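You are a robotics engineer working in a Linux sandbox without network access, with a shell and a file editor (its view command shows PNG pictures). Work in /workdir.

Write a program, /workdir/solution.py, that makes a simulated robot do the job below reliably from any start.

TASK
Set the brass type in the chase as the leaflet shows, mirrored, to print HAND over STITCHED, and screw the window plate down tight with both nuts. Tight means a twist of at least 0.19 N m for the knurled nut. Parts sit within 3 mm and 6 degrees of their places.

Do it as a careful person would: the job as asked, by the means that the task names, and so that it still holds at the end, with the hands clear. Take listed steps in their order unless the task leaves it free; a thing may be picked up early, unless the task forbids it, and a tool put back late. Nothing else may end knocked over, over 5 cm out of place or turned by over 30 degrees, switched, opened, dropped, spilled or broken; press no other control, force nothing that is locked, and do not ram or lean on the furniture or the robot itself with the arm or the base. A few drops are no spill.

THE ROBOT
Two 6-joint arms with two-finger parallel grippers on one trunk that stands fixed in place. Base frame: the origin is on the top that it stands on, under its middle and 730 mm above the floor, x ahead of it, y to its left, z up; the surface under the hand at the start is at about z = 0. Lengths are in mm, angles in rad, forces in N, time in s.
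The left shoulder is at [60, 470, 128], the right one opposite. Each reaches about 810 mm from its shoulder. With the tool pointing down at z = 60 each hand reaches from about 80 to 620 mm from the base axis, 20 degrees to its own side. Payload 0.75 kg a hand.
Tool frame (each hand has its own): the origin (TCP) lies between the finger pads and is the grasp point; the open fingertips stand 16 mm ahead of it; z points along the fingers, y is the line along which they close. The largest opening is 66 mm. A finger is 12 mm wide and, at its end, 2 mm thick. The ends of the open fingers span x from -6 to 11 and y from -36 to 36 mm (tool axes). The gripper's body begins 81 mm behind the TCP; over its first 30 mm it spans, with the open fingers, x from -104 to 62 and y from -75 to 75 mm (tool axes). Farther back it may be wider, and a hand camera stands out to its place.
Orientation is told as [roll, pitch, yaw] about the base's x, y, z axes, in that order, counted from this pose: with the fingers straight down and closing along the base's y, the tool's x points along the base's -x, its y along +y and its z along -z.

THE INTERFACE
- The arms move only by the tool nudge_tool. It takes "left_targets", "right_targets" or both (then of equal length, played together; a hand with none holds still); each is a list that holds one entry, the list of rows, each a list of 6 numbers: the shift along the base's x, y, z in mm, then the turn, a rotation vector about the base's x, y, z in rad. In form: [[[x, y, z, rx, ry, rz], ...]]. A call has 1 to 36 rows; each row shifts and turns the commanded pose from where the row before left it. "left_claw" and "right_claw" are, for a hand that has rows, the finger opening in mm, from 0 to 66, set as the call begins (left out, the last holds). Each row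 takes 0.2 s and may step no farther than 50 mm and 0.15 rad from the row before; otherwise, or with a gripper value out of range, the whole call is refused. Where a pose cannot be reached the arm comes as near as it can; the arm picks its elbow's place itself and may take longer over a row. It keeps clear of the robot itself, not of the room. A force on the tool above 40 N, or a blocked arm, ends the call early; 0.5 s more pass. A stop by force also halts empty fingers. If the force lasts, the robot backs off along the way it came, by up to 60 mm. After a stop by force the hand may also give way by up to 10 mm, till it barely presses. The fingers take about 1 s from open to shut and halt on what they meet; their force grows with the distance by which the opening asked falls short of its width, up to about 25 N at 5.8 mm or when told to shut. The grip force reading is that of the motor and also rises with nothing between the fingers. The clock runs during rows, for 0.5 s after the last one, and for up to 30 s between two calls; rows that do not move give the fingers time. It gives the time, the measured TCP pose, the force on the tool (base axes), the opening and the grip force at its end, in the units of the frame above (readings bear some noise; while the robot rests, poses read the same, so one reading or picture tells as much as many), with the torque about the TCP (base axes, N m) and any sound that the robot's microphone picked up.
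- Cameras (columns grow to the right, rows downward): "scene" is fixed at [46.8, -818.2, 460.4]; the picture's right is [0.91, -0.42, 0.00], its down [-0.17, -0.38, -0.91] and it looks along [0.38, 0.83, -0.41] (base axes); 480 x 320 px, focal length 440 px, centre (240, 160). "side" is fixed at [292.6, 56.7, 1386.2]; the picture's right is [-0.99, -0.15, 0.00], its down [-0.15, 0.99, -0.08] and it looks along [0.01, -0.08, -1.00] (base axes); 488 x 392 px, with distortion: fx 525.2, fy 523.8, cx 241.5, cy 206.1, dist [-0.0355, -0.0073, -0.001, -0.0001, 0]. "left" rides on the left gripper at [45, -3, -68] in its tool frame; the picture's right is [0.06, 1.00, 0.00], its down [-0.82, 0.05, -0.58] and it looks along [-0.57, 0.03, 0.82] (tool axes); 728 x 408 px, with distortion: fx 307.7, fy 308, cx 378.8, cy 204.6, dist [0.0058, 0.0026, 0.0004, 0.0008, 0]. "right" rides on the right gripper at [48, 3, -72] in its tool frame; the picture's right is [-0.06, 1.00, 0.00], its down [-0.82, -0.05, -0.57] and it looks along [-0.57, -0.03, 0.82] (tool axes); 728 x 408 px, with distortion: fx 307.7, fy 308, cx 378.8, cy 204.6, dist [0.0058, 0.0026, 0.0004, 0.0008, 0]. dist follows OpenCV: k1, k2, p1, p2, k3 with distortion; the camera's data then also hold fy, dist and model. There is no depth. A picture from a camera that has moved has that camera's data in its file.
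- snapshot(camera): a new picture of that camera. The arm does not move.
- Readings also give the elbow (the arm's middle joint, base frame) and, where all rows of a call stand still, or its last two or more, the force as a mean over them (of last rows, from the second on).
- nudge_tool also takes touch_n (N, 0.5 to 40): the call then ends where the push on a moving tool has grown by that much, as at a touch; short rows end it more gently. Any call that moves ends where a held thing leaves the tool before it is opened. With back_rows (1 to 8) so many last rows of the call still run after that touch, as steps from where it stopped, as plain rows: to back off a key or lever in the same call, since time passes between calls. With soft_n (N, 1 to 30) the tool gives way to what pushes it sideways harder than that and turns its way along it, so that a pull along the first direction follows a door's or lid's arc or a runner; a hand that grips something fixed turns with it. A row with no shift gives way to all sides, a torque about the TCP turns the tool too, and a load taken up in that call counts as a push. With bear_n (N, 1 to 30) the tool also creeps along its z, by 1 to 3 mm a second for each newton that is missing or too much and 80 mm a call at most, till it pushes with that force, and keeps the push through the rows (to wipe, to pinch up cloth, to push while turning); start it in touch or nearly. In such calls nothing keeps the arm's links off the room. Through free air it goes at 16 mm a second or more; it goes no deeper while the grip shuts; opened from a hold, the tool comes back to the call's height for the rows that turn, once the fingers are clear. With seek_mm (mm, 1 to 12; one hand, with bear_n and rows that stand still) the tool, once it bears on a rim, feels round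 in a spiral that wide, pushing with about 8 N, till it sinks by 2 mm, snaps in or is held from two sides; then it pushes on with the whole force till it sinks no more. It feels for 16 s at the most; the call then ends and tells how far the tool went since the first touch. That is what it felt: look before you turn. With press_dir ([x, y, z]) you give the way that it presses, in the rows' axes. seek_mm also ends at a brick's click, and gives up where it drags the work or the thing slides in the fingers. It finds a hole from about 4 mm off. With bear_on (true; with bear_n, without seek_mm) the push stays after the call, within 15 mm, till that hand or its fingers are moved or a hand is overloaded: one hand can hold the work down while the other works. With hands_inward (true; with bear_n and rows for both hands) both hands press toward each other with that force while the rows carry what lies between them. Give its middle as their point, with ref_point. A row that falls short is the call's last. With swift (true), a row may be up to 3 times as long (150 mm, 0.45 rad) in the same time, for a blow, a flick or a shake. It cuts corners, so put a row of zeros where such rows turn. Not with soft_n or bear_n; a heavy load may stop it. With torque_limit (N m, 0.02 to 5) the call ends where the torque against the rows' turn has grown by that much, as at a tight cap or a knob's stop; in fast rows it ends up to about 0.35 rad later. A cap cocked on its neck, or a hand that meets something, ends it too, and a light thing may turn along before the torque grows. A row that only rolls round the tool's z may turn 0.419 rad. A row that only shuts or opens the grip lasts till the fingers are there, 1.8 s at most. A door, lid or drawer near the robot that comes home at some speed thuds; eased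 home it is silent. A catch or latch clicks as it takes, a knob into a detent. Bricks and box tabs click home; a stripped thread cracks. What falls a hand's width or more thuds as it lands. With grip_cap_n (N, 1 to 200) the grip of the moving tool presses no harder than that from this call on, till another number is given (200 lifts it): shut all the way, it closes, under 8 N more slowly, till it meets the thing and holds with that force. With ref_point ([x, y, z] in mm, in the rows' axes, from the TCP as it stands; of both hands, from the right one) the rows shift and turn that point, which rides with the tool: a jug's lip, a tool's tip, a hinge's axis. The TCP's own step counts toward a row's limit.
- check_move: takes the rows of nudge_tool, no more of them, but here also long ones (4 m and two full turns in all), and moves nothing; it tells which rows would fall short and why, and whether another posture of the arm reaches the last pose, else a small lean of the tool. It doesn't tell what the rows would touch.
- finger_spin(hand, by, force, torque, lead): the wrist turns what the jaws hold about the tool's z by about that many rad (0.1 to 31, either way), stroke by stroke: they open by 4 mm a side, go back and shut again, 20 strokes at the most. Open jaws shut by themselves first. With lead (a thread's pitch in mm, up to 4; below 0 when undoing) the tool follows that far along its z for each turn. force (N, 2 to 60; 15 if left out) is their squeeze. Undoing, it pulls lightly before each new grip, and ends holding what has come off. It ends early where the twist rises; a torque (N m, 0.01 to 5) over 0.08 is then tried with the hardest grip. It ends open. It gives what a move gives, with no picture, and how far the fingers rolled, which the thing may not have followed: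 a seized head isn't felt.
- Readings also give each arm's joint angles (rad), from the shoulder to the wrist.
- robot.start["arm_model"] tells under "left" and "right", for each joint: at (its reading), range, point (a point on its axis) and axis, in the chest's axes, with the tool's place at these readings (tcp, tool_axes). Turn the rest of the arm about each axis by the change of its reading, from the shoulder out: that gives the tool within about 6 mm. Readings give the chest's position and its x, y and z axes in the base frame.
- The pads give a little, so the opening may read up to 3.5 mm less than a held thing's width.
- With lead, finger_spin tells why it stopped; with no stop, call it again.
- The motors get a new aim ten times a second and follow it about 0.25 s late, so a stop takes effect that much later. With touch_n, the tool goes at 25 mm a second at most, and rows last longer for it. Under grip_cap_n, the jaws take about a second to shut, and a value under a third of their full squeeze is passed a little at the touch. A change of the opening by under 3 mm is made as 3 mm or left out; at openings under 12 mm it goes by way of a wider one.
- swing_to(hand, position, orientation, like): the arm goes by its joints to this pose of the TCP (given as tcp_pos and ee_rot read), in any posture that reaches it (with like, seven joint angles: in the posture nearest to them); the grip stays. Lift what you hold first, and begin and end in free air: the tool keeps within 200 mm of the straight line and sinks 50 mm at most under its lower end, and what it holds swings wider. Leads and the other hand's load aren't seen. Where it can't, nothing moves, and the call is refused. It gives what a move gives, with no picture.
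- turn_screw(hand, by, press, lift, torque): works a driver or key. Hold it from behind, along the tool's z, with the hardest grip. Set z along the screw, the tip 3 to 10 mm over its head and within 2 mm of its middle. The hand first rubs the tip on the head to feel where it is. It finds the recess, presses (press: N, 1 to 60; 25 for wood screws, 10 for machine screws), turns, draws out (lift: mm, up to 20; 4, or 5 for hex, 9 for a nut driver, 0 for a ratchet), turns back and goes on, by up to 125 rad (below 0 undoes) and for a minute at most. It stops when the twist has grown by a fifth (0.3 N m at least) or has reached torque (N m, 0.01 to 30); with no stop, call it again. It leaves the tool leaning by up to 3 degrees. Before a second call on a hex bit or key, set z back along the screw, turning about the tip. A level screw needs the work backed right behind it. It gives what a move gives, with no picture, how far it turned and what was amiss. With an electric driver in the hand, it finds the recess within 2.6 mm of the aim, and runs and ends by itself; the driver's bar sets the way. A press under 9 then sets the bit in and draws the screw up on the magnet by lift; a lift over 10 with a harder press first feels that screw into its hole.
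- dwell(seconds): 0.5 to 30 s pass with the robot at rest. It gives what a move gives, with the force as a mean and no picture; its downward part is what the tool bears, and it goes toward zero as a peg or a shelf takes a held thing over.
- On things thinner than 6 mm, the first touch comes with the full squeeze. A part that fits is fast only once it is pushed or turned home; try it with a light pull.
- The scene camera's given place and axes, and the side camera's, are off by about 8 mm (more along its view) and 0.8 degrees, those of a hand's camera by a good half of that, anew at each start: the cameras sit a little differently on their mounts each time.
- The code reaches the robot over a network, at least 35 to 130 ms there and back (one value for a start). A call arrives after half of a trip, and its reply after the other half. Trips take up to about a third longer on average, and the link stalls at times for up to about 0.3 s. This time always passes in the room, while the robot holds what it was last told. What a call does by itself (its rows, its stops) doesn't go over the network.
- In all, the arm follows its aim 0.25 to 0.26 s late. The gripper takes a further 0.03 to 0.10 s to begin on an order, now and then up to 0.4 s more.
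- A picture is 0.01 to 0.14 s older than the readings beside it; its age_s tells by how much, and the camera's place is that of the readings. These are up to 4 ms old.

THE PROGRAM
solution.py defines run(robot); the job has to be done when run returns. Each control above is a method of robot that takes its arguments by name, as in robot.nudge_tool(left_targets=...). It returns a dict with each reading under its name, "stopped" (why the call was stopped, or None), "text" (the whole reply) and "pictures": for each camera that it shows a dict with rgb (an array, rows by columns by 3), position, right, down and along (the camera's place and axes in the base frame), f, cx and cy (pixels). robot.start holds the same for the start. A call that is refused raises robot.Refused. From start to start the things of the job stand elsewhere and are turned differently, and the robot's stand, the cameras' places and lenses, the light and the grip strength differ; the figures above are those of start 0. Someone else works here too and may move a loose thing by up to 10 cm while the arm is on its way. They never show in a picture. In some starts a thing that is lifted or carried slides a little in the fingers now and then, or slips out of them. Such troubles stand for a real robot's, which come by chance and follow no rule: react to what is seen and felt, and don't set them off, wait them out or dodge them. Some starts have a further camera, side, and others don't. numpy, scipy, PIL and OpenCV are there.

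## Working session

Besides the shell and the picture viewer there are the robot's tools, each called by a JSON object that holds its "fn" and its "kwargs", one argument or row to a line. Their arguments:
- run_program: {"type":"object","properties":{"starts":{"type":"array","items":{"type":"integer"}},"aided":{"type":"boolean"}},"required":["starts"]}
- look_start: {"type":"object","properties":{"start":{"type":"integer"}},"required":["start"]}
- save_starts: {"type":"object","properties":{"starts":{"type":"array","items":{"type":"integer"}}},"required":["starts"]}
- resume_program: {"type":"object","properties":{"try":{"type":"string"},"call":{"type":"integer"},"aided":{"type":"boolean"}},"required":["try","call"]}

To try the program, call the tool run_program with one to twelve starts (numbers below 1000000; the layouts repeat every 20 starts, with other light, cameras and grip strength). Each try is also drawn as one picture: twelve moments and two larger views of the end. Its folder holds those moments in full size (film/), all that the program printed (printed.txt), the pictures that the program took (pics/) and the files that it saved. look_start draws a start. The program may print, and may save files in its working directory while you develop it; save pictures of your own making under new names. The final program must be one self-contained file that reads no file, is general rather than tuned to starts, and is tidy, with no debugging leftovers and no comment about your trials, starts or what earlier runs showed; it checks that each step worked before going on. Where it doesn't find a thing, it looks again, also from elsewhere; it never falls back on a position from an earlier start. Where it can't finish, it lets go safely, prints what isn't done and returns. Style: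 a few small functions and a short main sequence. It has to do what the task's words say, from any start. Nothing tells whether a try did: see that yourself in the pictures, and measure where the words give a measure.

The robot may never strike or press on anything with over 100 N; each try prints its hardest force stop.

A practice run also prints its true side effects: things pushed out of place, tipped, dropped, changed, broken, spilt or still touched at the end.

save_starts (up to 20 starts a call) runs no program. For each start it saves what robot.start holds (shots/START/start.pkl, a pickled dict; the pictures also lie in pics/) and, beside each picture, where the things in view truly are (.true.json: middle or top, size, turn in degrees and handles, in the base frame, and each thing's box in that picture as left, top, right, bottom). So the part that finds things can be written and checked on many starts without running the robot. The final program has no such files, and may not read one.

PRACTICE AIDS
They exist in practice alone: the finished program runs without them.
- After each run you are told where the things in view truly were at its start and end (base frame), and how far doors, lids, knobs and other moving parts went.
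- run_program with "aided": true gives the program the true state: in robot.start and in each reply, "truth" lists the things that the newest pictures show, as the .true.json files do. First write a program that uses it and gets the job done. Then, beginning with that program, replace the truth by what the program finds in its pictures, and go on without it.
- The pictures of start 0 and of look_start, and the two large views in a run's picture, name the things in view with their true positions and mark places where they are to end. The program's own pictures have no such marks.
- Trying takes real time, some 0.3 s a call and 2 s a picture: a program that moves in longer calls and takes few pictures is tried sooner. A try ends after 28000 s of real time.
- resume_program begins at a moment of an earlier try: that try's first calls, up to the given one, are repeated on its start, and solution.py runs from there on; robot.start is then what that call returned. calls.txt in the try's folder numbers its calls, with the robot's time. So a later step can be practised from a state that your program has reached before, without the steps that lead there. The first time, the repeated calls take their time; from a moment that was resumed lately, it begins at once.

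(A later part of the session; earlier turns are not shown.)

{"fn": "run_program", "kwargs": {
  "starts": [1,2]
}}

```text
start 1: the program ran to its end; ended at 1328 s after 1391 calls; force stops 1, the hardest at 40 N; side effects: none; picture: runs/009_start1/film.png
truly, at the start (base frame, mm): type chase middle [300.0, -4.0, 29.0], turned -90.0 degrees; letter a block middle [414.0, 265.0, 27.0], turned 107.0 degrees; letter c block middle [242.0, 284.0, 27.0], turned -156.0 degrees; letter d block middle [374.0, -6.0, 27.0], turned 148.0 degrees; letter d block middle [258.0, 191.0, 27.0], turned 98.0 degrees; letter e block middle [413.0, 301.0, 27.0], turned 127.0 degrees; letter h block middle [294.0, 218.0, 27.0], turned 82.0 degrees; letter h block middle [376.0, -46.0, 27.0], turned -68.0 degrees; letter i block middle [294.0, 151.0, 27.0], turned 131.0 degrees; letter n block middle [422.0, -223.0, 27.0], turned -173.0 degrees; letter s block middle [428.0, -170.0, 27.0], turned -23.0 degrees; letter t block middle [293.0, -275.0, 27.0], turned -15.0 degrees; letter t block middle [365.0, -310.0, 27.0], turned -113.0 degrees; blank spacing block middle [350.0, -214.0, 25.0], turned 33.0 degrees; blank spacing block middle [372.0, -168.0, 25.0], turned 114.0 degrees; lozenge block middle [378.0, -269.0, 27.0], turned 139.0 degrees
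truly, at the end (base frame, mm): type chase middle [321.0, -47.0, 29.0], turned -96.0 degrees; letter a block middle [337.0, -56.0, 37.0], turned -96.0 degrees; letter c block middle [303.0, -38.0, 37.0], turned -96.0 degrees; letter d block middle [374.0, -6.0, 27.0], turned 148.0 degrees; letter d block middle [341.0, -26.0, 37.0], turned -96.0 degrees; letter e block middle [307.0, -8.0, 37.0], turned -96.0 degrees; letter h block middle [336.0, -71.0, 37.0], turned 84.0 degrees; letter h block middle [305.0, -23.0, 37.0], turned -96.0 degrees; letter i block middle [300.0, -68.0, 37.0], turned 84.0 degrees; letter n block middle [339.0, -41.0, 37.0], turned 84.0 degrees; letter s block middle [297.0, -97.0, 37.0], turned -96.0 degrees; letter t block middle [299.0, -83.0, 37.0], turned -96.0 degrees; letter t block middle [302.0, -53.0, 37.0], turned -96.0 degrees; blank spacing block middle [333.0, -101.0, 35.0], turned -96.0 degrees; blank spacing block middle [344.0, 4.0, 35.0], turned -96.0 degrees; lozenge block middle [334.0, -86.0, 37.0], turned 84.0 degrees
  58.2  -7.1   2.7  -1.6] q 0.84/72 0.66/405 C [317.5 -47.1  31.7 -95. ] F [-4  8 -2]
    v455 [-8.1  0.8 29.6 -6.1  0.3  0. ] q 0.76/65 0.64/471 C [317.1 -47.1  30.6 -95. ] F [ 5 -8  0]
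    v456 [ 0.4 -5.2 13.2 -7.3 -0.4 -0.7] q 0.74/64 0.63/392 C [316.8 -47.2  31.6 -95. ] F [ 0  0 -3]
    v457 [-1.6 -0.6  5.6 -6.6  0.2 -0.4] q 0.88/75 0.62/439 C [316.  -47.1  31.4 -95.1] F [-4  8 -1]
    v458 [-3.2 -0.2 14.2 -6.9 -0.1 -0.3] q 0.80/70 0.66/464 C [316.6 -47.1  30.9 -95. ] F [ 4 -7  0]
    v459 [-5.  -1.   5.2 -6.9 -0.6  0. ] q 0.79/67 0.63/413 C [317.  -47.3  31.3 -95.1] F [ 6 -8  2]
    v460 [ 0.8 -0.2  1.8 -6.3  1.1  0. ] q 0.81/70 0.67/437 C [316.7 -47.6  30.9 -95. ] F [-7 16  4]
    v461 [ 1.4 -0.3  1.8 -7.3  0.1 -0.7] q 0.77/66 0.59/366 C [318.  -48.9  31.  -95.2] F [-12  19   8]
    v462 [ 1.   0.5  1.3 -0.7  0.1 -0.1] q 0.74/62 0.59/342 C [317.8 -49.7  31.8 -95.2] F [0 0 4]
    v463 [ 1.3  0.2  0.5 -1.   0.6  0. ] q 0.80/67 0.59/330 C [317.9 -49.9  32.  -95.2] F [-9 22  9]
    v464 None q 0.59/330 0.65/676 C [318.1 -49.2  32.  -95.1] F [-4  7 -1]
   seated [ 0.9  0.2  2.2 -0.8 -1.4  0.5] 0.691358024691358
== D 15  t=1221 view 465 real 2568 cpu 85
  sight v465 D [371   2  30 147] 0.89 -> D [371   3  27 147] 0.86
  pick right cost 1.15 direct 1 lean None op 28 hold [ -4.9   0.   28.1  15.7   0.  179.3]
   TROUBLE stopped in row 2 (right hand): the force on the tool passed its limit at 40 N (the readings are from after the stop); the commanded pose is now the measured one
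  sight v470 D [371   3  27 147] 0.86 -> None
  SEARCH ['D', '?'] near [370.7   2.6  27.1] view 471
  SEARCH ['D', '?'] near [370.7   2.6  27.1] view 491
  sight v492 D [375  -9  29 149] 0.80 -> None
  SEARCH ['D', '?'] near [375.5  -9.4  28.7] view 493
  sight v495 D [373   5  34 147] 0.87 -> None
Traceback (most recent call last):
  File "solution.py", line 1333, in run
    try: globals().get("main", _run)(robot)
         ~~~~~~~~~~~~~~~~~~~~~~~~~~~^^^^^^^
  File "solution.py", line 1275, in run
    mount(bench, name, slot(index), set_block)
    ~~~~~^^^^^^^^^^^^^^^^^^^^^^^^^^^^^^^^^^^^^
  File "solution.py", line 1308, in w
    r = f(*a, **k)
  File "solution.py", line 1257, in mount
    pick(bench, find(bench, name, seat))
                ~~~~^^^^^^^^^^^^^^^^^^^
  File "solution.py", line 1086, in find
    raise Unfinished(f"the {title(name)} was not found within reach")
<run_path>.Unfinished: the D block was not found within reach
END t=1328 calls 895 views 496 real 2761 cpu 104

start 2: the program ran to its end; ended at 659 s after 479 calls; force stops 0; side effects: none; picture: runs/009_start2/film.png
truly, at the start (base frame, mm): type chase middle [250.0, 46.0, 29.0], turned -90.0 degrees; letter a block middle [239.0, 294.0, 27.0], turned 102.0 degrees; letter c block middle [346.0, 305.0, 27.0], turned 70.0 degrees; letter d block middle [350.0, 258.0, 27.0], turned -167.0 degrees; letter d block middle [192.0, 234.0, 27.0], turned 21.0 degrees; letter e block middle [203.0, 424.0, 7.0], turned -103.0 degrees; letter h block middle [187.0, 394.0, 27.0], turned -148.0 degrees; letter h block middle [379.0, 176.0, 27.0], turned 8.0 degrees; letter i block middle [317.0, 28.0, 27.0], turned 173.0 degrees; letter n block middle [327.0, -105.0, 27.0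], turned 70.0 degrees; letter s block middle [376.0, -118.0, 27.0], turned -177.0 degrees; letter t block middle [316.0, -289.0, 27.0], turned 2.0 degrees; letter t block middle [332.0, -229.0, 27.0], turned 40.0 degrees; blank spacing block middle [189.0, -162.0, 25.0], turned -80.0 degrees; blank spacing block middle [348.0, 122.0, 25.0], turned 136.0 degrees; lozenge block middle [235.0, -188.0, 27.0], turned -123.0 degrees
truly, at the end (base frame, mm): type chase middle [254.0, 38.0, 29.0], turned -91.0 degrees; letter a block middle [271.0, 30.0, 37.0], turned -91.0 degrees; letter c block middle [346.0, 305.0, 27.0], turned 70.0 degrees; letter d block middle [272.0, 60.0, 37.0], turned -91.0 degrees; letter d block middle [192.0, 234.0, 27.0], turned 21.0 degrees; letter e block middle [203.0, 424.0, 7.0], turned -103.0 degrees; letter h block middle [187.0, 394.0, 27.0], turned -148.0 degrees; letter h block middle [271.0, 15.0, 37.0], turned -91.0 degrees; letter i block middle [317.0, 28.0, 27.0], turned 173.0 degrees; letter n block middle [271.0, 45.0, 37.0], turned -91.0 degrees; letter s block middle [376.0, -118.0, 27.0], turned -177.0 degrees; letter t block middle [316.0, -289.0, 27.0], turned 2.0 degrees; letter t block middle [332.0, -229.0, 27.0], turned 40.0 degrees; blank spacing block middle [271.0, -15.0, 35.0], turned 89.0 degrees; blank spacing block middle [348.0, 122.0, 25.0], turned 136.0 degrees; lozenge block middle [271.0, 0.0, 37.0], turned 89.0 degrees
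0.82 -> None
  SEARCH ['*', '?'] near [200.  418.7   9.6] view 148
  sight v149 ?~0.0 [196 418   3 152] 0.89 -> ?~-0.0 [ 196  422    7 -166] 0.90
  sight v150 ?~-0.0 [ 196  422    7 -166] 0.90 -> ?~-0.1 [ 209  416    9 -127] 0.89
  sight v151 ?~-0.1 [ 209  416    9 -127] 0.89 -> _~0.0 [197 420   8 131] 0.83
  sight v152 _~0.0 [197 420   8 131] 0.83 -> _~0.0 [209 418  14  51] 0.84
  sight v153 _~0.0 [209 418  14  51] 0.84 -> _~0.0 [197 420   8 143] 0.85
  sight v154 _~0.0 [197 420   8 143] 0.85 -> ?~-0.2 [209 415   5 169] 0.85
  sight v155 ?~-0.2 [209 415   5 169] 0.85 -> _~0.0 [197 421   9 132] 0.82
  sight v156 _~0.0 [197 421   9 132] 0.82 -> _~0.0 [210 418  14   9] 0.84
  sight v157 _~0.0 [210 418  14   9] 0.84 -> _~0.0 [197 420   9 151] 0.85
  sight v158 _~0.0 [197 420   9 151] 0.85 -> _~0.0 [209 418  14  19] 0.85
  sight v159 _~0.0 [209 418  14  19] 0.85 -> _~0.0 [197 420   9 134] 0.84
  sight v160 _~0.0 [197 420   9 134] 0.84 -> ?~-0.2 [210 415   5 169] 0.84
  sight v161 ?~-0.2 [210 415   5 169] 0.84 -> ?~-0.0 [ 200  415    6 -177] 0.84
  sight v162 ?~-0.0 [ 200  415    6 -177] 0.84 -> _~0.0 [198 420   9 145] 0.83
  sight v163 _~0.0 [198 420   9 145] 0.83 -> _~0.0 [209 418  15  57] 0.84
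  sight v164 _~0.0 [209 418  15  57] 0.84 -> _~0.0 [197 420   9 167] 0.86
  sight v165 _~0.0 [197 420   9 167] 0.86 -> _~0.0 [210 418  15  13] 0.84
  sight v166 _~0.0 [210 418  15  13] 0.84 -> _~0.0 [197 421   9 131] 0.85
  sight v167 _~0.0 [197 421   9 131] 0.85 -> _~0.0 [210 418  14  18] 0.84
  sight v168 _~0.0 [210 418  14  18] 0.84 -> _~0.0 [197 420   8 132] 0.85
  sight v169 _~0.0 [197 420   8 132] 0.85 -> _~0.0 [210 418  14  29] 0.84
  sight v170 _~0.0 [210 418  14  29] 0.84 -> _~0.0 [197 421  10 144] 0.86
  sight v171 _~0.0 [197 421  10 144] 0.86 -> _~0.0 [210 418  14  19] 0.84
Traceback (most recent call last):
  File "solution.py", line 1333, in run
    try: globals().get("main", _run)(robot)
         ~~~~~~~~~~~~~~~~~~~~~~~~~~~^^^^^^^
  File "solution.py", line 1275, in run
    mount(bench, name, slot(index), set_block)
    ~~~~~^^^^^^^^^^^^^^^^^^^^^^^^^^^^^^^^^^^^^
  File "solution.py", line 1308, in w
    r = f(*a, **k)
  File "solution.py", line 1257, in mount
    pick(bench, find(bench, name, seat))
                ~~~~^^^^^^^^^^^^^^^^^^^
  File "solution.py", line 1086, in find
    raise Unfinished(f"the {title(name)} was not found within reach")
<run_path>.Unfinished: the lozenge was not found within reach
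END t=659 calls 307 views 172 real 1105 cpu 82
```

```bash
cd /workdir && head -c 15000 runs/009_start1/printed.txt
```

```text
survey chase [302.4  -8.8  31.3  -0.   -2.2 -89.2] free 82
  nut [121 219   0  -3] 0.99
  D [261 190  30  99] 0.88
  E [413 299  33 128] 0.84
  A [412 261  25 108] 0.90
  H [378 -48  31 -68] 0.91
  H [292 214  27  82] 0.90
  C [ 239  279   25 -155] 0.89
  I [292 147  31 132] 0.89
  _ [398 -22  10 -38] 0.78
  * [ 268 -303   28   89] 0.98
  nut~0.5 [ 238 -351    4 -135] 0.96
  * [ 381 -261   32  -41] 0.94
  N [ 422 -211   26 -173] 0.89
  S [ 427 -159   29  156] 0.93
  _ [ 349 -203   25 -148] 0.98
  D [374   4  33 147] 0.92
  T [ 292 -266   17  -16] 0.89
  T [ 364 -299   20 -112] 0.88
  _ [ 372 -157   21  114] 0.95
  plate [200  -7  36  91] 0.89
== _ 0  t=36 view 20 real 84 cpu 16
  sight v20 _ [ 349 -203   25 -148] 0.98 -> _ [ 349 -207   27 -148] 0.89
  pick right cost 0.13 direct 1 lean None op 28 hold [ 1.5  0.  24.7  0.   0.   0. ]
   held v24 op 12.9 off [-0.4 -0.  -0.9 -0.   0.2  0.2]
    v25 [ 1.8  2.3 58.3 -5.3 -4.3  1.4] q 0.78/36 0.82/178 C [297.6   4.8  35.  -90.6] F [-3 -5 -3]
    v26 [-8.4 -3.7 29.  -7.  -0.7  0.6] q 0.77/36 0.83/208 C [297.9   3.2  34.7 -91. ] F [2 1 2]
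    v27 [-5.  -3.2  8.1 -6.9  2.2 -0.1] q 0.74/34 0.81/161 C [298.    1.8  34.7 -91.2] F [-1  0  1]
    v28 [-5.2 -3.6  6.7 -6.5  0.8 -0.1] q 0.76/35 0.77/152 C [298.    1.8  34.3 -91. ] F [-4 -6 -1]
    v29 [ 0.7 -4.2  4.2 -7.   0.8  0.7] q 0.80/37 0.79/167 C [297.9   1.4  34.9 -91. ] F [ 6 12 -2]
    v30 [ 0.  -0.1  1.2 -7.  -1.1  0.5] q 0.77/36 0.73/138 C [297.8   0.9  34.4 -91.1] F [-8 -5  1]
    v31 [-0.1  0.   1.  -0.1 -0.9  0.4] q 0.81/39 0.83/155 C [297.    1.   34.6 -90.9] F [ 7 11 -1]
    v32 [-0.1  0.   1.3  0.7  0.8  0.3] q 0.83/40 0.84/156 C [297.1   0.9  34.8 -90.9] F [ 6 11 -1]
    v33 None q 0.84/156 0.85/225 C [297.5   3.4  36.8 -90.9] F [-1  0 -3]
   seated [ 0.3 -0.3  0.1  0.  -1.5 -0.1] 0.8761904761904762
== * 1  t=80 view 34 real 160 cpu 18
  sight v34 * [ 376 -262   26  -41] 0.91 -> * [ 377 -263   29  139] 0.97
  pick right cost 0.17 direct 1 lean None op 28 hold [ 1.5  0.  27.7  0.  -0.  -0. ]
   held v38 op 12.9 off [-0.7  0.  -0.4 -0.1 -0.   0.3]
    v39 [-6.8 -3.4 58.9 -7.   0.4  0.4] q 0.46/26 0.82/245 C [297.9   3.9  34.9 -91.1] F [-4 -6 -2]
    v40 [-6.3 -2.  28.2 -6.8  0.1  0.3] q 0.78/61 0.84/205 C [297.7   2.6  33.3 -91. ] F [1 1 2]
    v41 [-3.9 -3.3  9.  -7.   0.3  0.1] q 0.78/61 0.81/179 C [297.7   1.9  34.  -91.2] F [ 4  7 -1]
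    v42 [-2.4 -2.7  4.9 -7.2 -0.2 -0.3] q 0.78/61 0.78/169 C [297.7   1.8  33.9 -91.2] F [-3 -3  6]
    v43 [-1.1 -2.8  6.7 -6.6  0.5  0.4] q 0.79/62 0.75/162 C [298.    0.4  34.4 -91.4] F [ 6 12 -1]
    v44 [-0.6  0.   2.  -7.3  0.7  0.1] q 0.78/61 0.76/165 C [297.8   1.   34.  -91.3] F [-6 -4  4]
    v45 [-0.7 -0.   1.  -0.1  0.7  0. ] q 0.82/64 0.88/183 C [296.9   0.5  34.3 -91. ] F [ 6 10 -2]
    v46 [-0.7 -0.1  1.   0.2  0.8  0.3] q 0.82/64 0.86/179 C [296.7   0.2  34.7 -91.1] F [ 7 14 -2]
    v47 None q 0.86/179 0.77/278 C [296.7   3.7  35.6 -90.9] F [-1  0 -4]
   seated [-0.2 -0.2  2.1  0.1 -2.3 -0.4] 0.7368421052631579
== H 2  t=107 view 48 real 222 cpu 19
  sight v48 H [292 214  27  82] 0.90 -> H [294 217  28 -96] 0.92
  pick left cost 0.20 direct 1 lean None op 28 hold [ -0.5   0.   28.1   0.  -10.   -0. ]
   held v52 op 12.9 off [ 0.5 -0.2  2.1  0.4  0.4 -0.1]
    v53 [-10.4   2.5  54.3  -6.8   0.2  -0.4] q 0.69/74 0.77/225 C [297.8  -8.1  32.7 -89.6] F [-5  8 -2]
    v54 [-5.6 -1.5 30.6 -6.6  0.2 -0.3] q 0.72/77 0.78/217 C [297.   -7.1  32.  -89.4] F [ 2 -2  1]
    v55 [-4.5 -2.2  9.5 -6.7  0.5  0. ] q 0.81/87 0.74/196 C [297.   -7.6  32.  -89.4] F [-4  5  0]
    v56 [-5.2 -0.4  2.7 -8.2 -0.   0.5] q 0.79/84 0.69/197 C [297.   -7.3  31.7 -89.5] F [ 2 -2  2]
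    v57 [ 0.1 -0.1  1.3 -6.9  0.7  0.2] q 0.76/81 0.75/196 C [296.9  -8.4  32.1 -89.5] F [-5 12  0]
    v58 [-0.1  0.1  1.1 -7.2  0.3 -0. ] q 0.73/77 0.71/194 C [297.4 -10.1  31.5 -89.6] F [-11  16   4]
    v59 [ 0.4  0.5 -0.2 -0.6  0.3  0.3] q 0.82/87 0.78/185 C [297.5 -10.4  32.3 -89.6] F [ 3 -2  2]
    v60 [ 0.3  0.5 -0.3 -0.5  0.6  0.2] q 0.81/86 0.82/195 C [297.5 -10.1  32.3 -89.6] F [-5 11  7]
    v61 None q 0.82/195 0.80/371 C [298.4  -8.8  33.5 -89.5] F [-1  0 -4]
   seated [-0.4  0.4  2.   0.2 -1.4 -0.5] 0.7017543859649122
== A 3  t=144 view 62 real 286 cpu 21
  sight v62 A [412 261  25 108] 0.90 -> A [415 263  28 108] 0.89
  pick left cost 0.25 direct 1 lean None op 28 hold [ 1.5  0.  27.7  0.   0.   0. ]
   held v68 op 12.9 off [ 0.3 -0.3 -1.5  0.8 -0.6  0.5]
  ASIDE v69 A [380  60  25 -60] 1.00
  sight v70 A [380  60  25 -60] 1.00 -> A [382  58  28 -60] 0.92
  pick left cost 0.01 direct 1 lean None op 28 hold [ 1.5  0.  27.7  0.  -0.  -0. ]
   held v76 op 12.9 off [ 0.8 -0.2  2.6  0.5 -0.9  0.2]
    v77 [-10.5  -3.4  68.3  -1.6  -4.3   1.2] q 0.69/68 0.75/263 C [298.5 -10.1  32.2 -89.4] F [-4  8 -2]
    v78 [-4.2 -0.7 27.2 -7.5  0.9  0.5] q 0.80/78 0.74/263 C [298.3  -9.3  30.8 -89.6] F [-6  8 -2]
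    v79 [-3.2 -2.3  8.9 -6.8  0.6 -0.1] q 0.85/83 0.74/275 C [298.3  -8.8  32.2 -89.5] F [ 4 -7 -1]
    v80 [-1.5 -0.8  9.7 -6.3 -0.8 -0. ] q 0.77/75 0.72/258 C [298.4  -9.   32.3 -89.5] F [ 6 -9 -1]
    v81 [ 0.5 -2.1  5.  -7.2 -0.   0.6] q 0.78/76 0.72/255 C [298.1  -9.9  31.9 -89.5] F [-7 18  6]
    v82 [ 0.2 -0.1  2.  -7.6  0.7 -0.1] q 0.78/76 0.67/221 C [299.4 -12.5  31.6 -89.6] F [-12  17   6]
    v83 [-0.2  0.4  0.4 -0.8  0.8  0.1] q 0.72/71 0.75/248 C [299.4 -13.1  32.1 -89.8] F [1 0 4]
    v84 [-0.3  0.4  0.3 -0.1  0.8  0.1] q 0.71/70 0.77/253 C [299.6 -13.5  32.1 -89.8] F [3 0 4]
    v85 None q 0.77/253 0.75/407 C [300.  -12.4  32.5 -89.7] F [-4  8 -2]
   seated [ 0.6  0.5  1.4  0.4 -2.1  0.9] 0.7875
== N 4  t=224 view 86 real 442 cpu 24
  sight v86 N [ 421 -218   31    7] 0.93 -> N [ 422 -217   28 -173] 0.93
  pick right cost 0.14 direct 1 lean None op 28 hold [ 1.5  0.  27.7  0.   0.  -0. ]
   held v90 op 12.9 off [-0.9  0.  -0.2 -0.2 -0.2 -0.2]
    v91 [ 2.1 -4.8 54.9 -6.3 -3.   1.7] q 0.68/64 0.76/296 C [299.6  -0.3  32.9 -91.1] F [-4 -9 -3]
    v92 [-4.1 -3.2 25.4 -6.5 -0.2  0.3] q 0.73/69 0.77/268 C [298.9  -1.1  31.3 -91.4] F [2 2 1]
    v93 [-3.9 -3.8  6.7 -7.1 -0.1 -0.7] q 0.81/76 0.68/225 C [299.1  -2.5  32.  -91.3] F [-5 -7 -2]
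    v94 [-4.6 -2.7 10.7 -6.9  0.2 -0.3] q 0.80/75 0.67/231 C [299.2  -2.4  31.7 -91.3] F [-1  0 -4]
    v95 [-3.7 -1.7  4.7 -7.9 -0.4  0.2] q 0.73/68 0.65/247 C [299.2  -2.5  31.8 -91.2] F [ 3  3 16]
    v96 [ 0.6 -2.3  4.5 -7.4  0.9  0.3] q 0.78/73 0.66/240 C [299.4  -2.8  32.4 -91.3] F [ 6 14  1]
    v97 [ 0.5 -0.1  1.1 -6.9  0.   0.5] q 0.77/71 0.69/284 C [299.4  -3.2  32.2 -91.3] F [-9 -8  5]
    v98 [ 0.5  0.   0.2 -0.6  0.6 -0.2] q 0.78/73 0.72/292 C [298.7  -3.1  32.5 -91.1] F [ 7 12  0]
    v99 [ 0.5 -0.1  0.2 -0.   0.9 -0.2] q 0.78/73 0.72/290 C [298.6  -3.4  32.8 -91.1] F [ 8 13 -1]
    v100 None q 0.72/290 0.71/468 C [298.3  -0.5  33.4 -91. ] F [-1  0 -3]
   seated [ 0.5 -0.2  1.9 -0.3 -1.8 -0.8] 0.7426900584795322
== D 5  t=258 view 101 real 518 cpu 25
  sight v101 D [258 189  26  99] 0.89 -> D [258 188  27  99] 0.92
  pick left cost 0.16 direct 1 lean None op 28 hold [ 1.5  0.  27.7  0.  -0.  -0. ]
   held v105 op 12.9 off [-0.4 -0.2  0.5  0.4 -0.5  0.1]
    v106 [-15.1  -5.4  60.8  -6.6   2.   -1.4] q 0.82/78 0.78/331 C [301.4 -11.7  32.  -89.9] F [-6  7 -2]
    v107 [-7.7 -2.  27.4 -6.8  1.   0.1] q 0.83/79 0.71/387 C [301.  -12.2  30.5 -89.7] F [ 0 -2  1]
    v108 [-4.3 -2.5  9.3 -7.   0.3 -0.1] q 0.81/77 0.74/418 C [300.4 -12.3  31.3 -89.7] F [ 1 -2  1]
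    v109 [-4.4 -2.8  4.4 -7.4  0.2 -0.4] q 0.82/78 0.75/410 C [300.4 -12.3  31.6 -89.8] F [1 1 5]
    v110 [ 1.3 -1.   3.3 -6.6  0.6 -0.3] q 0.81/78 0.69/373 C [300.5 -12.5  31.6 -89.8] F [-6 13  0]
    v111 [ 1.3 -0.2  1.3 -7.9  0.5 -0.3] q 0.83/79 0.64/322 C [300.9 -12.6  31.8 -89.9] F [-10  15   3]
    v112 [ 1.3  0.4 -0.8 -0.9  0.3  0.1] q 0.83/79 0.74/353 C [300.8 -13.1  31.9 -89.9] F [ 3 -5  1]
    v113 [ 1.3  0.5 -0.9 -0.   0.2  0.2] q 0.85/81 0.75/358 C [300.6 -13.2  32.1 -90. ] F [ 2 -3  3]
    v114 None q 0.75/358 0.72/546 C [300.9 -12.8  32.6 -89.9] F [ 0  0 -3]
   seated [ 0.6 -0.3  0.3 -0.5 -2.1  0.2] 0.7440476190476191
== * 6  t=291 view 115 real 581 cpu 27
  sight v115 * [ 269 -306   23   89] 0.86 -> * [ 270 -306   27  -90] 0.93
  pick right cost 0.32 direct 1 lean None op 28 hold [ 2.  -0.  26.9  0.  10.  -0. ]
   held v121 op 12.9 off [ 3.6  0.   1.8 -0.4 -0.5 -0. ]
  ASIDE v122 * [ 380 -100   25   30] 1.00
  sight v123 * [ 380 -100   25   30] 1.00 -> * [378 -97  29  29] 0.96
  pick right cost 0.31 direct 1 lean None op 28 hold [ 2.   0.  26.9  0.  10.  -0. ]
   held v128 op 12.9 off [-0.2 -0.   0.  -0.3 -0.1 -0.2]
    v129 [-8.2 -0.9 57.  -5.8 -2.   0.2] q 0.75/43 0.67/329 C [299.3  -0.2  32.5 -91.4] F [-5 -8 -3]
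    v130 [-8.6 -3.  29.  -7.4  0.3  0.5] q 0.75/43 0.68/358 C [299.7  -1.7  32.6 -91.6] F [5 9 0]
    v131 [-5.2 -2.3 12.6 -7.   0.5  0. ] q 0.77/44 0.62/319 C [299.8  -2.7  32.5 -91.5] F [-1  0 -3]
    v132 [-2.9  0.   1.5 -6.9 -0.5 -0. ] q 0.77/43 0.63/313 C [299.9  -3.2  32.  -91.5] F [ 2  2 10]
    v133 [ 1.3 -1.7  4.7 -7.1  0.3  0.1] q 0.75/43 0.58/269 C [300.1  -3.4  33.1 -91.7] F [ 8 14 -1]
    v134 [ 0.8 -0.3  1.1 -6.7  0.1  0.4] q 0.77/43 0.60/297 C [300.2  -3.6  32.5 -91.7] F [-8 -9  4]
    v135 [ 0.7  0.4  0.4 -0.2  1.  -0.2] q 0.77/43 0.67/328 C [299.5  -3.8  32.7 -91.3] F [ 5  9 -1]
    v136 [ 1.  -0.2  0.8 -0.1  1.  -0. ] q 0.75/42 0.62/306 C [299.4  -3.8  32.8 -91.3] F [ 6 12 -1]
    v137 None q 0.62/306 0.77/640 C [299.6  -1.6  34.3 -91.2] F [ 0 -1 -4]
   seated [ 1.1 -0.3  1.8 -0.8 -1.8  0.3] 0.6551724137931034
== _ 7  t=360 view 138 real 717 cpu 31
  sight v138 _ [ 371 -160   24  -66] 0.87 -> _ [ 370 -159   27  115] 0.85
  pick right cost 0.34 direct 1 lean None op 28 hold [ 2.  -0.  23.9 -0.  10.  -0. ]
   held v142 op 12.9 off [-1.  -0.   2.3 -0.1 -1.7 -0.2]
    v143 [-6.1 -1.5 56.9 -7.1 -1.   0.8] q 0.48/10 0.66/356 C [299.3   0.2  32.1 -91.3] F [ -4 -10  -3]
    v144 [-8.2 -3.1 31.  -7.2 -1.7  0.6] q 0.69/25 0.65/333 C [299.4  -1.6  31.6 -91.4] F [6 9 0]
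    v145 [-5.7 -3.6  7.5 -6.7  0.2 -0.2] q 0.71/24 0.59/264 C [299.4  -2.9  31.4 -91.4] F [-5 -8  0]
    v146 [  4.5  -1.    4.1  -6.8 -24.4   1.3] q 0.78/18 0.58/264 C [299.5  -3.2  31.5 -91.5] F [ 5  8 11]
   TROUBLE the chase is not where it was
  ASIDE v149 _ [240 160  25 -91] 1.00
  sight v150 _ [240 160  25 -91] 1.00 -> _ [238 163  28  91] 0.89
  pick left cost 0.01 direct 1 lean None op 28 hold [ 1.5 -0.  24.7  0.   0.   0. ]
   held v154 op 12.9 off [-1.1 -0.2 -0.8  0.   0.4  0.2]
    v155 [ 4.1 -1.1 57.2 -4.8  0.1  0.5] q 0.48/12 0.75/411 C [301.9 -12.4  32.  -89.9] F [-3  7 -1]
    v156 [-6.8 -1.1 31.  -6.4  1.9 -0.5] q 0.71/32 0.71/441 C [301.5 -11.9  30.8 -89.9] F [ 5 -7 -1]
    v157 [-4.9 -1.3 12.1 -6.5 -0.8 -0.2] q 0.82/37 0.77/464 C [302.  -12.6  31.4 -89.8] F [ 4 -5 -1]
    v158 [-0.5 -3.3  5.8 -6.9 -1.2 -0.5] q 0.95/41 0.72/419 C [301.5 -12.6  31.1 -89.9] F [-2  4  3]
    v159 [ 1.2 -2.4  5.5 -6.6  0.2  0.6] q 0.82/36 0.69/412 C [301.7 -12.8  31.6 -90. ] F [-6 15  7]
    v160 [ 5.2  0.6 -2.2 -7.9 -5.2  0.5] q 0.41/11 0.59/317 C [302.3 -14.   31.  -90.3] F [-11  15   6]
    v161 [-0.  -0.2  2.4 -0.8  0.9  0. ] q 0.22/6 0.65/317 C [302.4 -14.6  31.5 -90.3] F [  7 -11  -3]
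    v162 [-1.6  0.5  7.2 -0.2  1.2  0.4] q 0.44/11 0.64/306 C [302.6 -14.8  31.6 -90.2] F [-1  3  2]
    v163 [-3.5 -2.2 24.5 -5.8  3.8 -0.2] q 0.71/32 0.71/417 C [302.7 -14.   31.6 -90.3] F [ 0  1 -3]
    v164 [-4.8 -2.3 10.4 -6.9  0.4 -0.1] q 0.80/35 0.73/428 C [303.2 -13.9  31.4 -90.3] F [ 4 -7 -1]
    v165 [-4.5 -2.5  7.5 -7.  -0.1  0. ] q 0.89/39 0.73/425 C [302.8 -13.8  31.4 -90.3] F [ 1  0 18]
    v166 [  2.4   0.4   4.3  -7.  -12.2   1. ] q 0.53/20 0.65/375 C [302.8 -14.4  31.  -90.3] F [-5 12  1]
    v167 [-2.1  0.4  6.9 -7.4  6.5 -1.1] q 0.76/32 0.54/242 C [303.5 -16.2  29.9 -90.7] F [-12  18   9]
    v168 [ 0.7  0.3  6.1 -1.1 -3.8  0.2] q 0.96/27 0.66/314 C [303.6 -15.9  31.5 -90.6] F [0 2 7]
    v169 [ 0.5  0.4  6.  -0.3  0.5  0.2] q 0.79/22 0.61/271 C [303.5 -16.1  31.3 -90.6] F [-10  18  11]
    v170 [-9.1 -5.  35.  -6.3 25.1 -0.6] q 0.33/16 0.68/354 C [305.5 -18.   31.8 -91. ] F [-1  1 -3]
  ASIDE v172 _ [380 100  25 -60] 1.00
  sight v173 _ [380 100  25 -60] 1.00 -> _ [380  99  27 121] 0.88
  pick left cost 0.01 direct 1 lean None op 28 hold [ 1.5  0.  24.7  0.  -0.  -0. ]
   held v177 op 12.9 off [-0.4  0.  -0.1 -0.3  0.6  0.5]
    v178 [-4.6  0.1 54.7 -9.1 -0.1 -0.3] q 0.41/11 0.69/387 C [305.7 -17.   31.3 -91.3] F [-3  4 -1]
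    v179 [-7.2 -2.4 27.6 -7.2  1.9 -0.4] q 0.62/16 0.69/430 C [305.4 -17.5  31.4 -91.2] F [ 4 -7  0]
    v180 [-5.  -2.9  7.6 -7.  -0.2 -0.1] q 0.71/35 0.73/430 C [305.3 -17.5  31.  -91.2] F [-5  6 -2]
    v181 [-1.2 -1.1  6.6 -6.4  0.2 -0.3] q 0.76/37 0.68/407 C [304.9 -18.2  30.5 -91.2] F [-3  4  2]
    v182 [ 5.4  0.3 -0.5 -6.3 -7.3  0.4] q 0.83/35 0.62/338 C [305.2 -18.8  31.  -91.3] F [-6 15  3]
    v183 [-0.9  0.1  4.2 -7.9  3.4 -0.9] q 0.46/12 0.58/291 C [305.3 -19.4  30.6 -91.4] F [-11  13   3]
    v184 [ 1.1  0.4  4.8 -1.  -4.2  0.1] q 0.93/37 0.67/335 C [305.  -19.1  31.6 -91.3] F [1 0 5]
    v185 [ 0.6  0.3  5.4 -0.4 -0.6  0.3] q 0.88/37 0.64/303 C [305.  -19.1  31.2 -91.3] F [-9 18 10]
    v186 [-7.2 -4.4 23.1 -6.3  7.1  0.2] q 0.69/34 0.71/378 C [305.9 -19.6  31.  -91.5] F [-5  8 -1]
    v187 [-4.6 -3.6 10.4 -6.8  0.8 -0.1] q 0.80/39 0.72/428 C [306.6 -19.8  31.  -91.4] F [ 1  0 -2]
    v188 [-3.2 -1.5 11.8 -6.4  0.   0. ] q 0.69/34 0.70/421 C [306.4 -19.6  31.3 -91.6] F [ 6 -7  0]
    v189 [-2.  -3.7  7.  -6.8  1.6 -0.3] q 0.82/40 0.73/436 C [306.1 -20.2  31.3 -91.5] F [ 2 -3 17]
    v190 [ 1.3 -0.2  3.4 -6.4  0.1 -0.1] q 0.71/34 0.61/359 C [306.7 -22.   31.3 -91.9] F [-2 10  4]
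    v191 [ 3.5  0.4  2.2 -7.6 -6.5  0.5] q 0.77/30 0.55/299 C [307.5 -22.8  30.9 -92.2] F [-11  16   5]
    v192 [ 0.8  0.7  5.1 -1.5 -1.5  0.2] q 0.83/35 0.62/304 C [307.1 -23.2  31.2 -92.1] F [-7 15  8]
    v193 [ 0.6  0.6  5.6 -0.2 -0.1  0.5] q 0.88/37 0.58/274 C [307.7 -24.2  31.6 -92.2] F [-9 17 10]
    v194 [ -5.5  -1.7  22.5  -5.1 -14.7   1.4] q 0.56/14 0.60/344 C [308.3 -24.7  32.  -92.7] F [-4  9 -1]
  ASIDE v196 _ [380 100  25 -60] 1.00
  sight v197 _ [380 100  25 -60] 1.00 -> _ [382 100  27 -60] 0.90
  pick left cost 0.17 direct 1 lean None op 28 hold [ 1.5  0.  24.7  0.  -0.   0. ]
   held v202 op 12.9 off [-1.5 -0.4  2.   0.7 -1.2 -0.1]
   TROUBLE the blank is not in the fingers
    v204 [ -6.5   2.8  53.9 -10.   30.   -3.8] q 0.14/7 0.67/348 C [309.9 -24.4  31.5 -92.8] F [ 5 -9  0]
    v205 [ -6.3  -1.8  33.5  -5.9 -25.7   1.2] q 0.52/27 0.76/301 C [309.1 -24.4  31.3 -92.8] F [ 4 -4  0]
    v206 [-5.  -1.6 11.1 -7.2 -2.1 -0.1] q 0.82/42 0.57/346 C [309.3 -24.9  31.3 -92.9] F [-4  6  0]
    v207 [-3.4 -1.3  7.7 -6.7 -0.   0. ] q 0.75/38 0.60/363 C [309.3 -25.1  31.3 -92.8] F [-4  8  3]
    v208 [ 0.7 -1.1  4.9 -6.6  0.1 -0.2] q 0.76/39 0.54/326 C [309.1 -25.7  31.  -92.8] F [-3 11  1]
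    v209 [  1.8   0.9   6.2  -7.4 -13.7   1. ] q 0.41/13 0.47/261 C [310.7 -27.2  30.8 -93.3]
```

```bash
cd /workdir && grep -E "^==|seated|TROUBLE|ASIDE|SEARCH|pick" runs/009_start1/printed.txt | cut -c1-150; sed -n 60,75p runs/009_start1/calls.txt | cut -c1-200; ls runs/009_start1/pics | wc -l; du -sh runs/009_start1; df -h . | tail -1
```

```text
== _ 0  t=36 view 20 real 84 cpu 16
  pick right cost 0.13 direct 1 lean None op 28 hold [ 1.5  0.  24.7  0.   0.   0. ]
   seated [ 0.3 -0.3  0.1  0.  -1.5 -0.1] 0.8761904761904762
== * 1  t=80 view 34 real 160 cpu 18
  pick right cost 0.17 direct 1 lean None op 28 hold [ 1.5  0.  27.7  0.  -0.  -0. ]
   seated [-0.2 -0.2  2.1  0.1 -2.3 -0.4] 0.7368421052631579
== H 2  t=107 view 48 real 222 cpu 19
  pick left cost 0.20 direct 1 lean None op 28 hold [ -0.5   0.   28.1   0.  -10.   -0. ]
   seated [-0.4  0.4  2.   0.2 -1.4 -0.5] 0.7017543859649122
== A 3  t=144 view 62 real 286 cpu 21
  pick left cost 0.25 direct 1 lean None op 28 hold [ 1.5  0.  27.7  0.   0.   0. ]
  ASIDE v69 A [380  60  25 -60] 1.00
  pick left cost 0.01 direct 1 lean None op 28 hold [ 1.5  0.  27.7  0.  -0.  -0. ]
   seated [ 0.6  0.5  1.4  0.4 -2.1  0.9] 0.7875
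== N 4  t=224 view 86 real 442 cpu 24
  pick right cost 0.14 direct 1 lean None op 28 hold [ 1.5  0.  27.7  0.   0.  -0. ]
   seated [ 0.5 -0.2  1.9 -0.3 -1.8 -0.8] 0.7426900584795322
== D 5  t=258 view 101 real 518 cpu 25
  pick left cost 0.16 direct 1 lean None op 28 hold [ 1.5  0.  27.7  0.  -0.  -0. ]
   seated [ 0.6 -0.3  0.3 -0.5 -2.1  0.2] 0.7440476190476191
== * 6  t=291 view 115 real 581 cpu 27
  pick right cost 0.32 direct 1 lean None op 28 hold [ 2.  -0.  26.9  0.  10.  -0. ]
  ASIDE v122 * [ 380 -100   25   30] 1.00
  pick right cost 0.31 direct 1 lean None op 28 hold [ 2.   0.  26.9  0.  10.  -0. ]
   seated [ 1.1 -0.3  1.8 -0.8 -1.8  0.3] 0.6551724137931034
== _ 7  t=360 view 138 real 717 cpu 31
  pick right cost 0.34 direct 1 lean None op 28 hold [ 2.  -0.  23.9 -0.  10.  -0. ]
   TROUBLE the chase is not where it was
  ASIDE v149 _ [240 160  25 -91] 1.00
  pick left cost 0.01 direct 1 lean None op 28 hold [ 1.5 -0.  24.7  0.   0.   0. ]
  ASIDE v172 _ [380 100  25 -60] 1.00
  pick left cost 0.01 direct 1 lean None op 28 hold [ 1.5  0.  24.7  0.  -0.  -0. ]
  ASIDE v196 _ [380 100  25 -60] 1.00
  pick left cost 0.17 direct 1 lean None op 28 hold [ 1.5  0.  24.7  0.  -0.   0. ]
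   TROUBLE the blank is not in the fingers
  ASIDE v227 _ [360 120  25 -60] 1.00
  pick left cost 0.10 direct 1 lean None op 28 hold [ 1.5  0.  24.7  0.  -0.  -0. ]
   TROUBLE the chase is not where it was
  ASIDE v236 _ [400  80  25 -61] 1.00
  pick left cost 0.05 direct 1 lean None op 28 hold [ 1.5 -0.  24.7  0.   0.   0. ]
   seated [ 0.7  0.4  0.1  0.4 -2.   1. ] 0.7029702970297029
== S 8  t=658 view 252 real 1370 cpu 48
  pick right cost 0.17 direct 1 lean None op 28 hold [ 1.5 -0.  27.7  0.  -0.  -0. ]
   seated [-0.1 -0.4  2.1  0.3 -2.   0. ] 0.7468354430379747
== T 9  t=700 view 268 real 1456 cpu 50
  pick right cost 0.17 direct 1 lean None op 28 hold [ 1.5 -0.  27.7  0.   0.   0. ]
   seated [-0.3 -0.4  1.9  0.3 -1.9 -0.3] 0.7232704402515723
== I 10  t=728 view 282 real 1518 cpu 51
  pick left cost 0.21 direct 1 lean None op 28 hold [ -0.5  -0.   28.1   0.  -10.    0. ]
   seated [-1.  -0.2  3.1 -0.2 -2.1  1. ] 0.7006802721088435
== T 11  t=759 view 296 real 1585 cpu 54
  pick right cost 0.21 direct 1 lean None op 28 hold [ -5.5   0.   27.7   0.    0.  180. ]
  ASIDE v325 T [ 400  -80   25 -151] 1.00
  pick right cost 0.21 direct 1 lean None op 28 hold [ -5.5   0.   27.7  -0.    0.  180. ]
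  ASIDE v356 T [ 380 -120   25 -121] 1.00
  pick right cost 0.20 direct 1 lean None op 28 hold [  -5.5    0.    27.7   -0.    -0.  -180. ]
   seated [ 0.7 -0.3  2.8  0.3 -0.   0.1] 0.6330935251798561
== C 12  t=938 view 379 real 2038 cpu 67
  pick left cost 0.23 direct 1 lean None op 28 hold [ 1.5  0.  27.7  0.   0.   0. ]
  ASIDE v386 C [280 100  25 -60] 1.00
  pick left cost 0.18 direct 1 lean None op 28 hold [ 1.5  0.  27.7  0.  -0.   0. ]
   TROUBLE the chase is not where it was
   seated [ 0.3  0.   1.9  0.  -1.4  0.8] 0.6405228758169934
== H 13  t=1019 view 407 real 2187 cpu 73
  pick right cost 0.51 direct 1 lean None op 23 hold [ 1.5  0.  27.7  0.  -0.  -0. ]
   TROUBLE stopped in row 5 (right hand): the held thing left the tool; the commanded pose is now the measured one
  pick right cost 1.16 direct 1 lean None op 28 hold [ -7.4   0.   21.9  -0.  -53.5  -0. ]
  ASIDE v420 ? [ 400 -120   25   60] 1.00
  pick right cost 0.15 direct 1 lean None op 28 hold [ 1.5  0.  27.7  0.  -0.   0. ]
   seated [ 0.3 -0.3  2.9 -0.4 -1.6  0. ] 0.7777777777777778
== E 14  t=1116 view 436 real 2373 cpu 80
  pick left cost 0.19 direct 1 lean None op 28 hold [ 1.5  0.  27.7  0.   0.  -0. ]
  ASIDE v441 E [400 100  25 -60] 1.00
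  pick left cost 0.04 direct 1 lean None op 28 hold [ 1.5  0.  27.7  0.   0.   0. ]
  ASIDE v448 E [400 100  25 -60] 1.00
  pick left cost 0.04 direct 1 lean None op 28 hold [ 1.5  0.  27.7  0.   0.  -0. ]
   seated [ 0.9  0.2  2.2 -0.8 -1.4  0.5] 0.691358024691358
== D 15  t=1221 view 465 real 2568 cpu 85
  pick right cost 1.15 direct 1 lean None op 28 hold [ -4.9   0.   28.1  15.7   0.  179.3]
   TROUBLE stopped in row 2 (right hand): the force on the tool passed its limit at 40 N (the readings are from after the stop); the commanded pose is
  SEARCH ['D', '?'] near [370.7   2.6  27.1] view 471
  SEARCH ['D', '?'] near [370.7   2.6  27.1] view 491
  SEARCH ['D', '?'] near [375.5  -9.4  28.7] view 493
    pick(bench, find(bench, name, seat))
60 65.9 s nudge_tool
61 65.9 s snapshot
62 67.2 s nudge_tool
63 67.3 s snapshot
64 68.3 s nudge_tool
65 69.1 s nudge_tool
66 69.1 s snapshot
67 70.5 s nudge_tool
68 70.5 s snapshot
69 71.9 s nudge_tool
70 72.0 s snapshot
71 73.6 s nudge_tool
72 73.7 s snapshot
73 74.9 s nudge_tool
74 75.0 s snapshot
75 75.8 s nudge_tool
1004
333M	runs/009_start1
/dev/vda        252G  2.3G   79G   3% /
```

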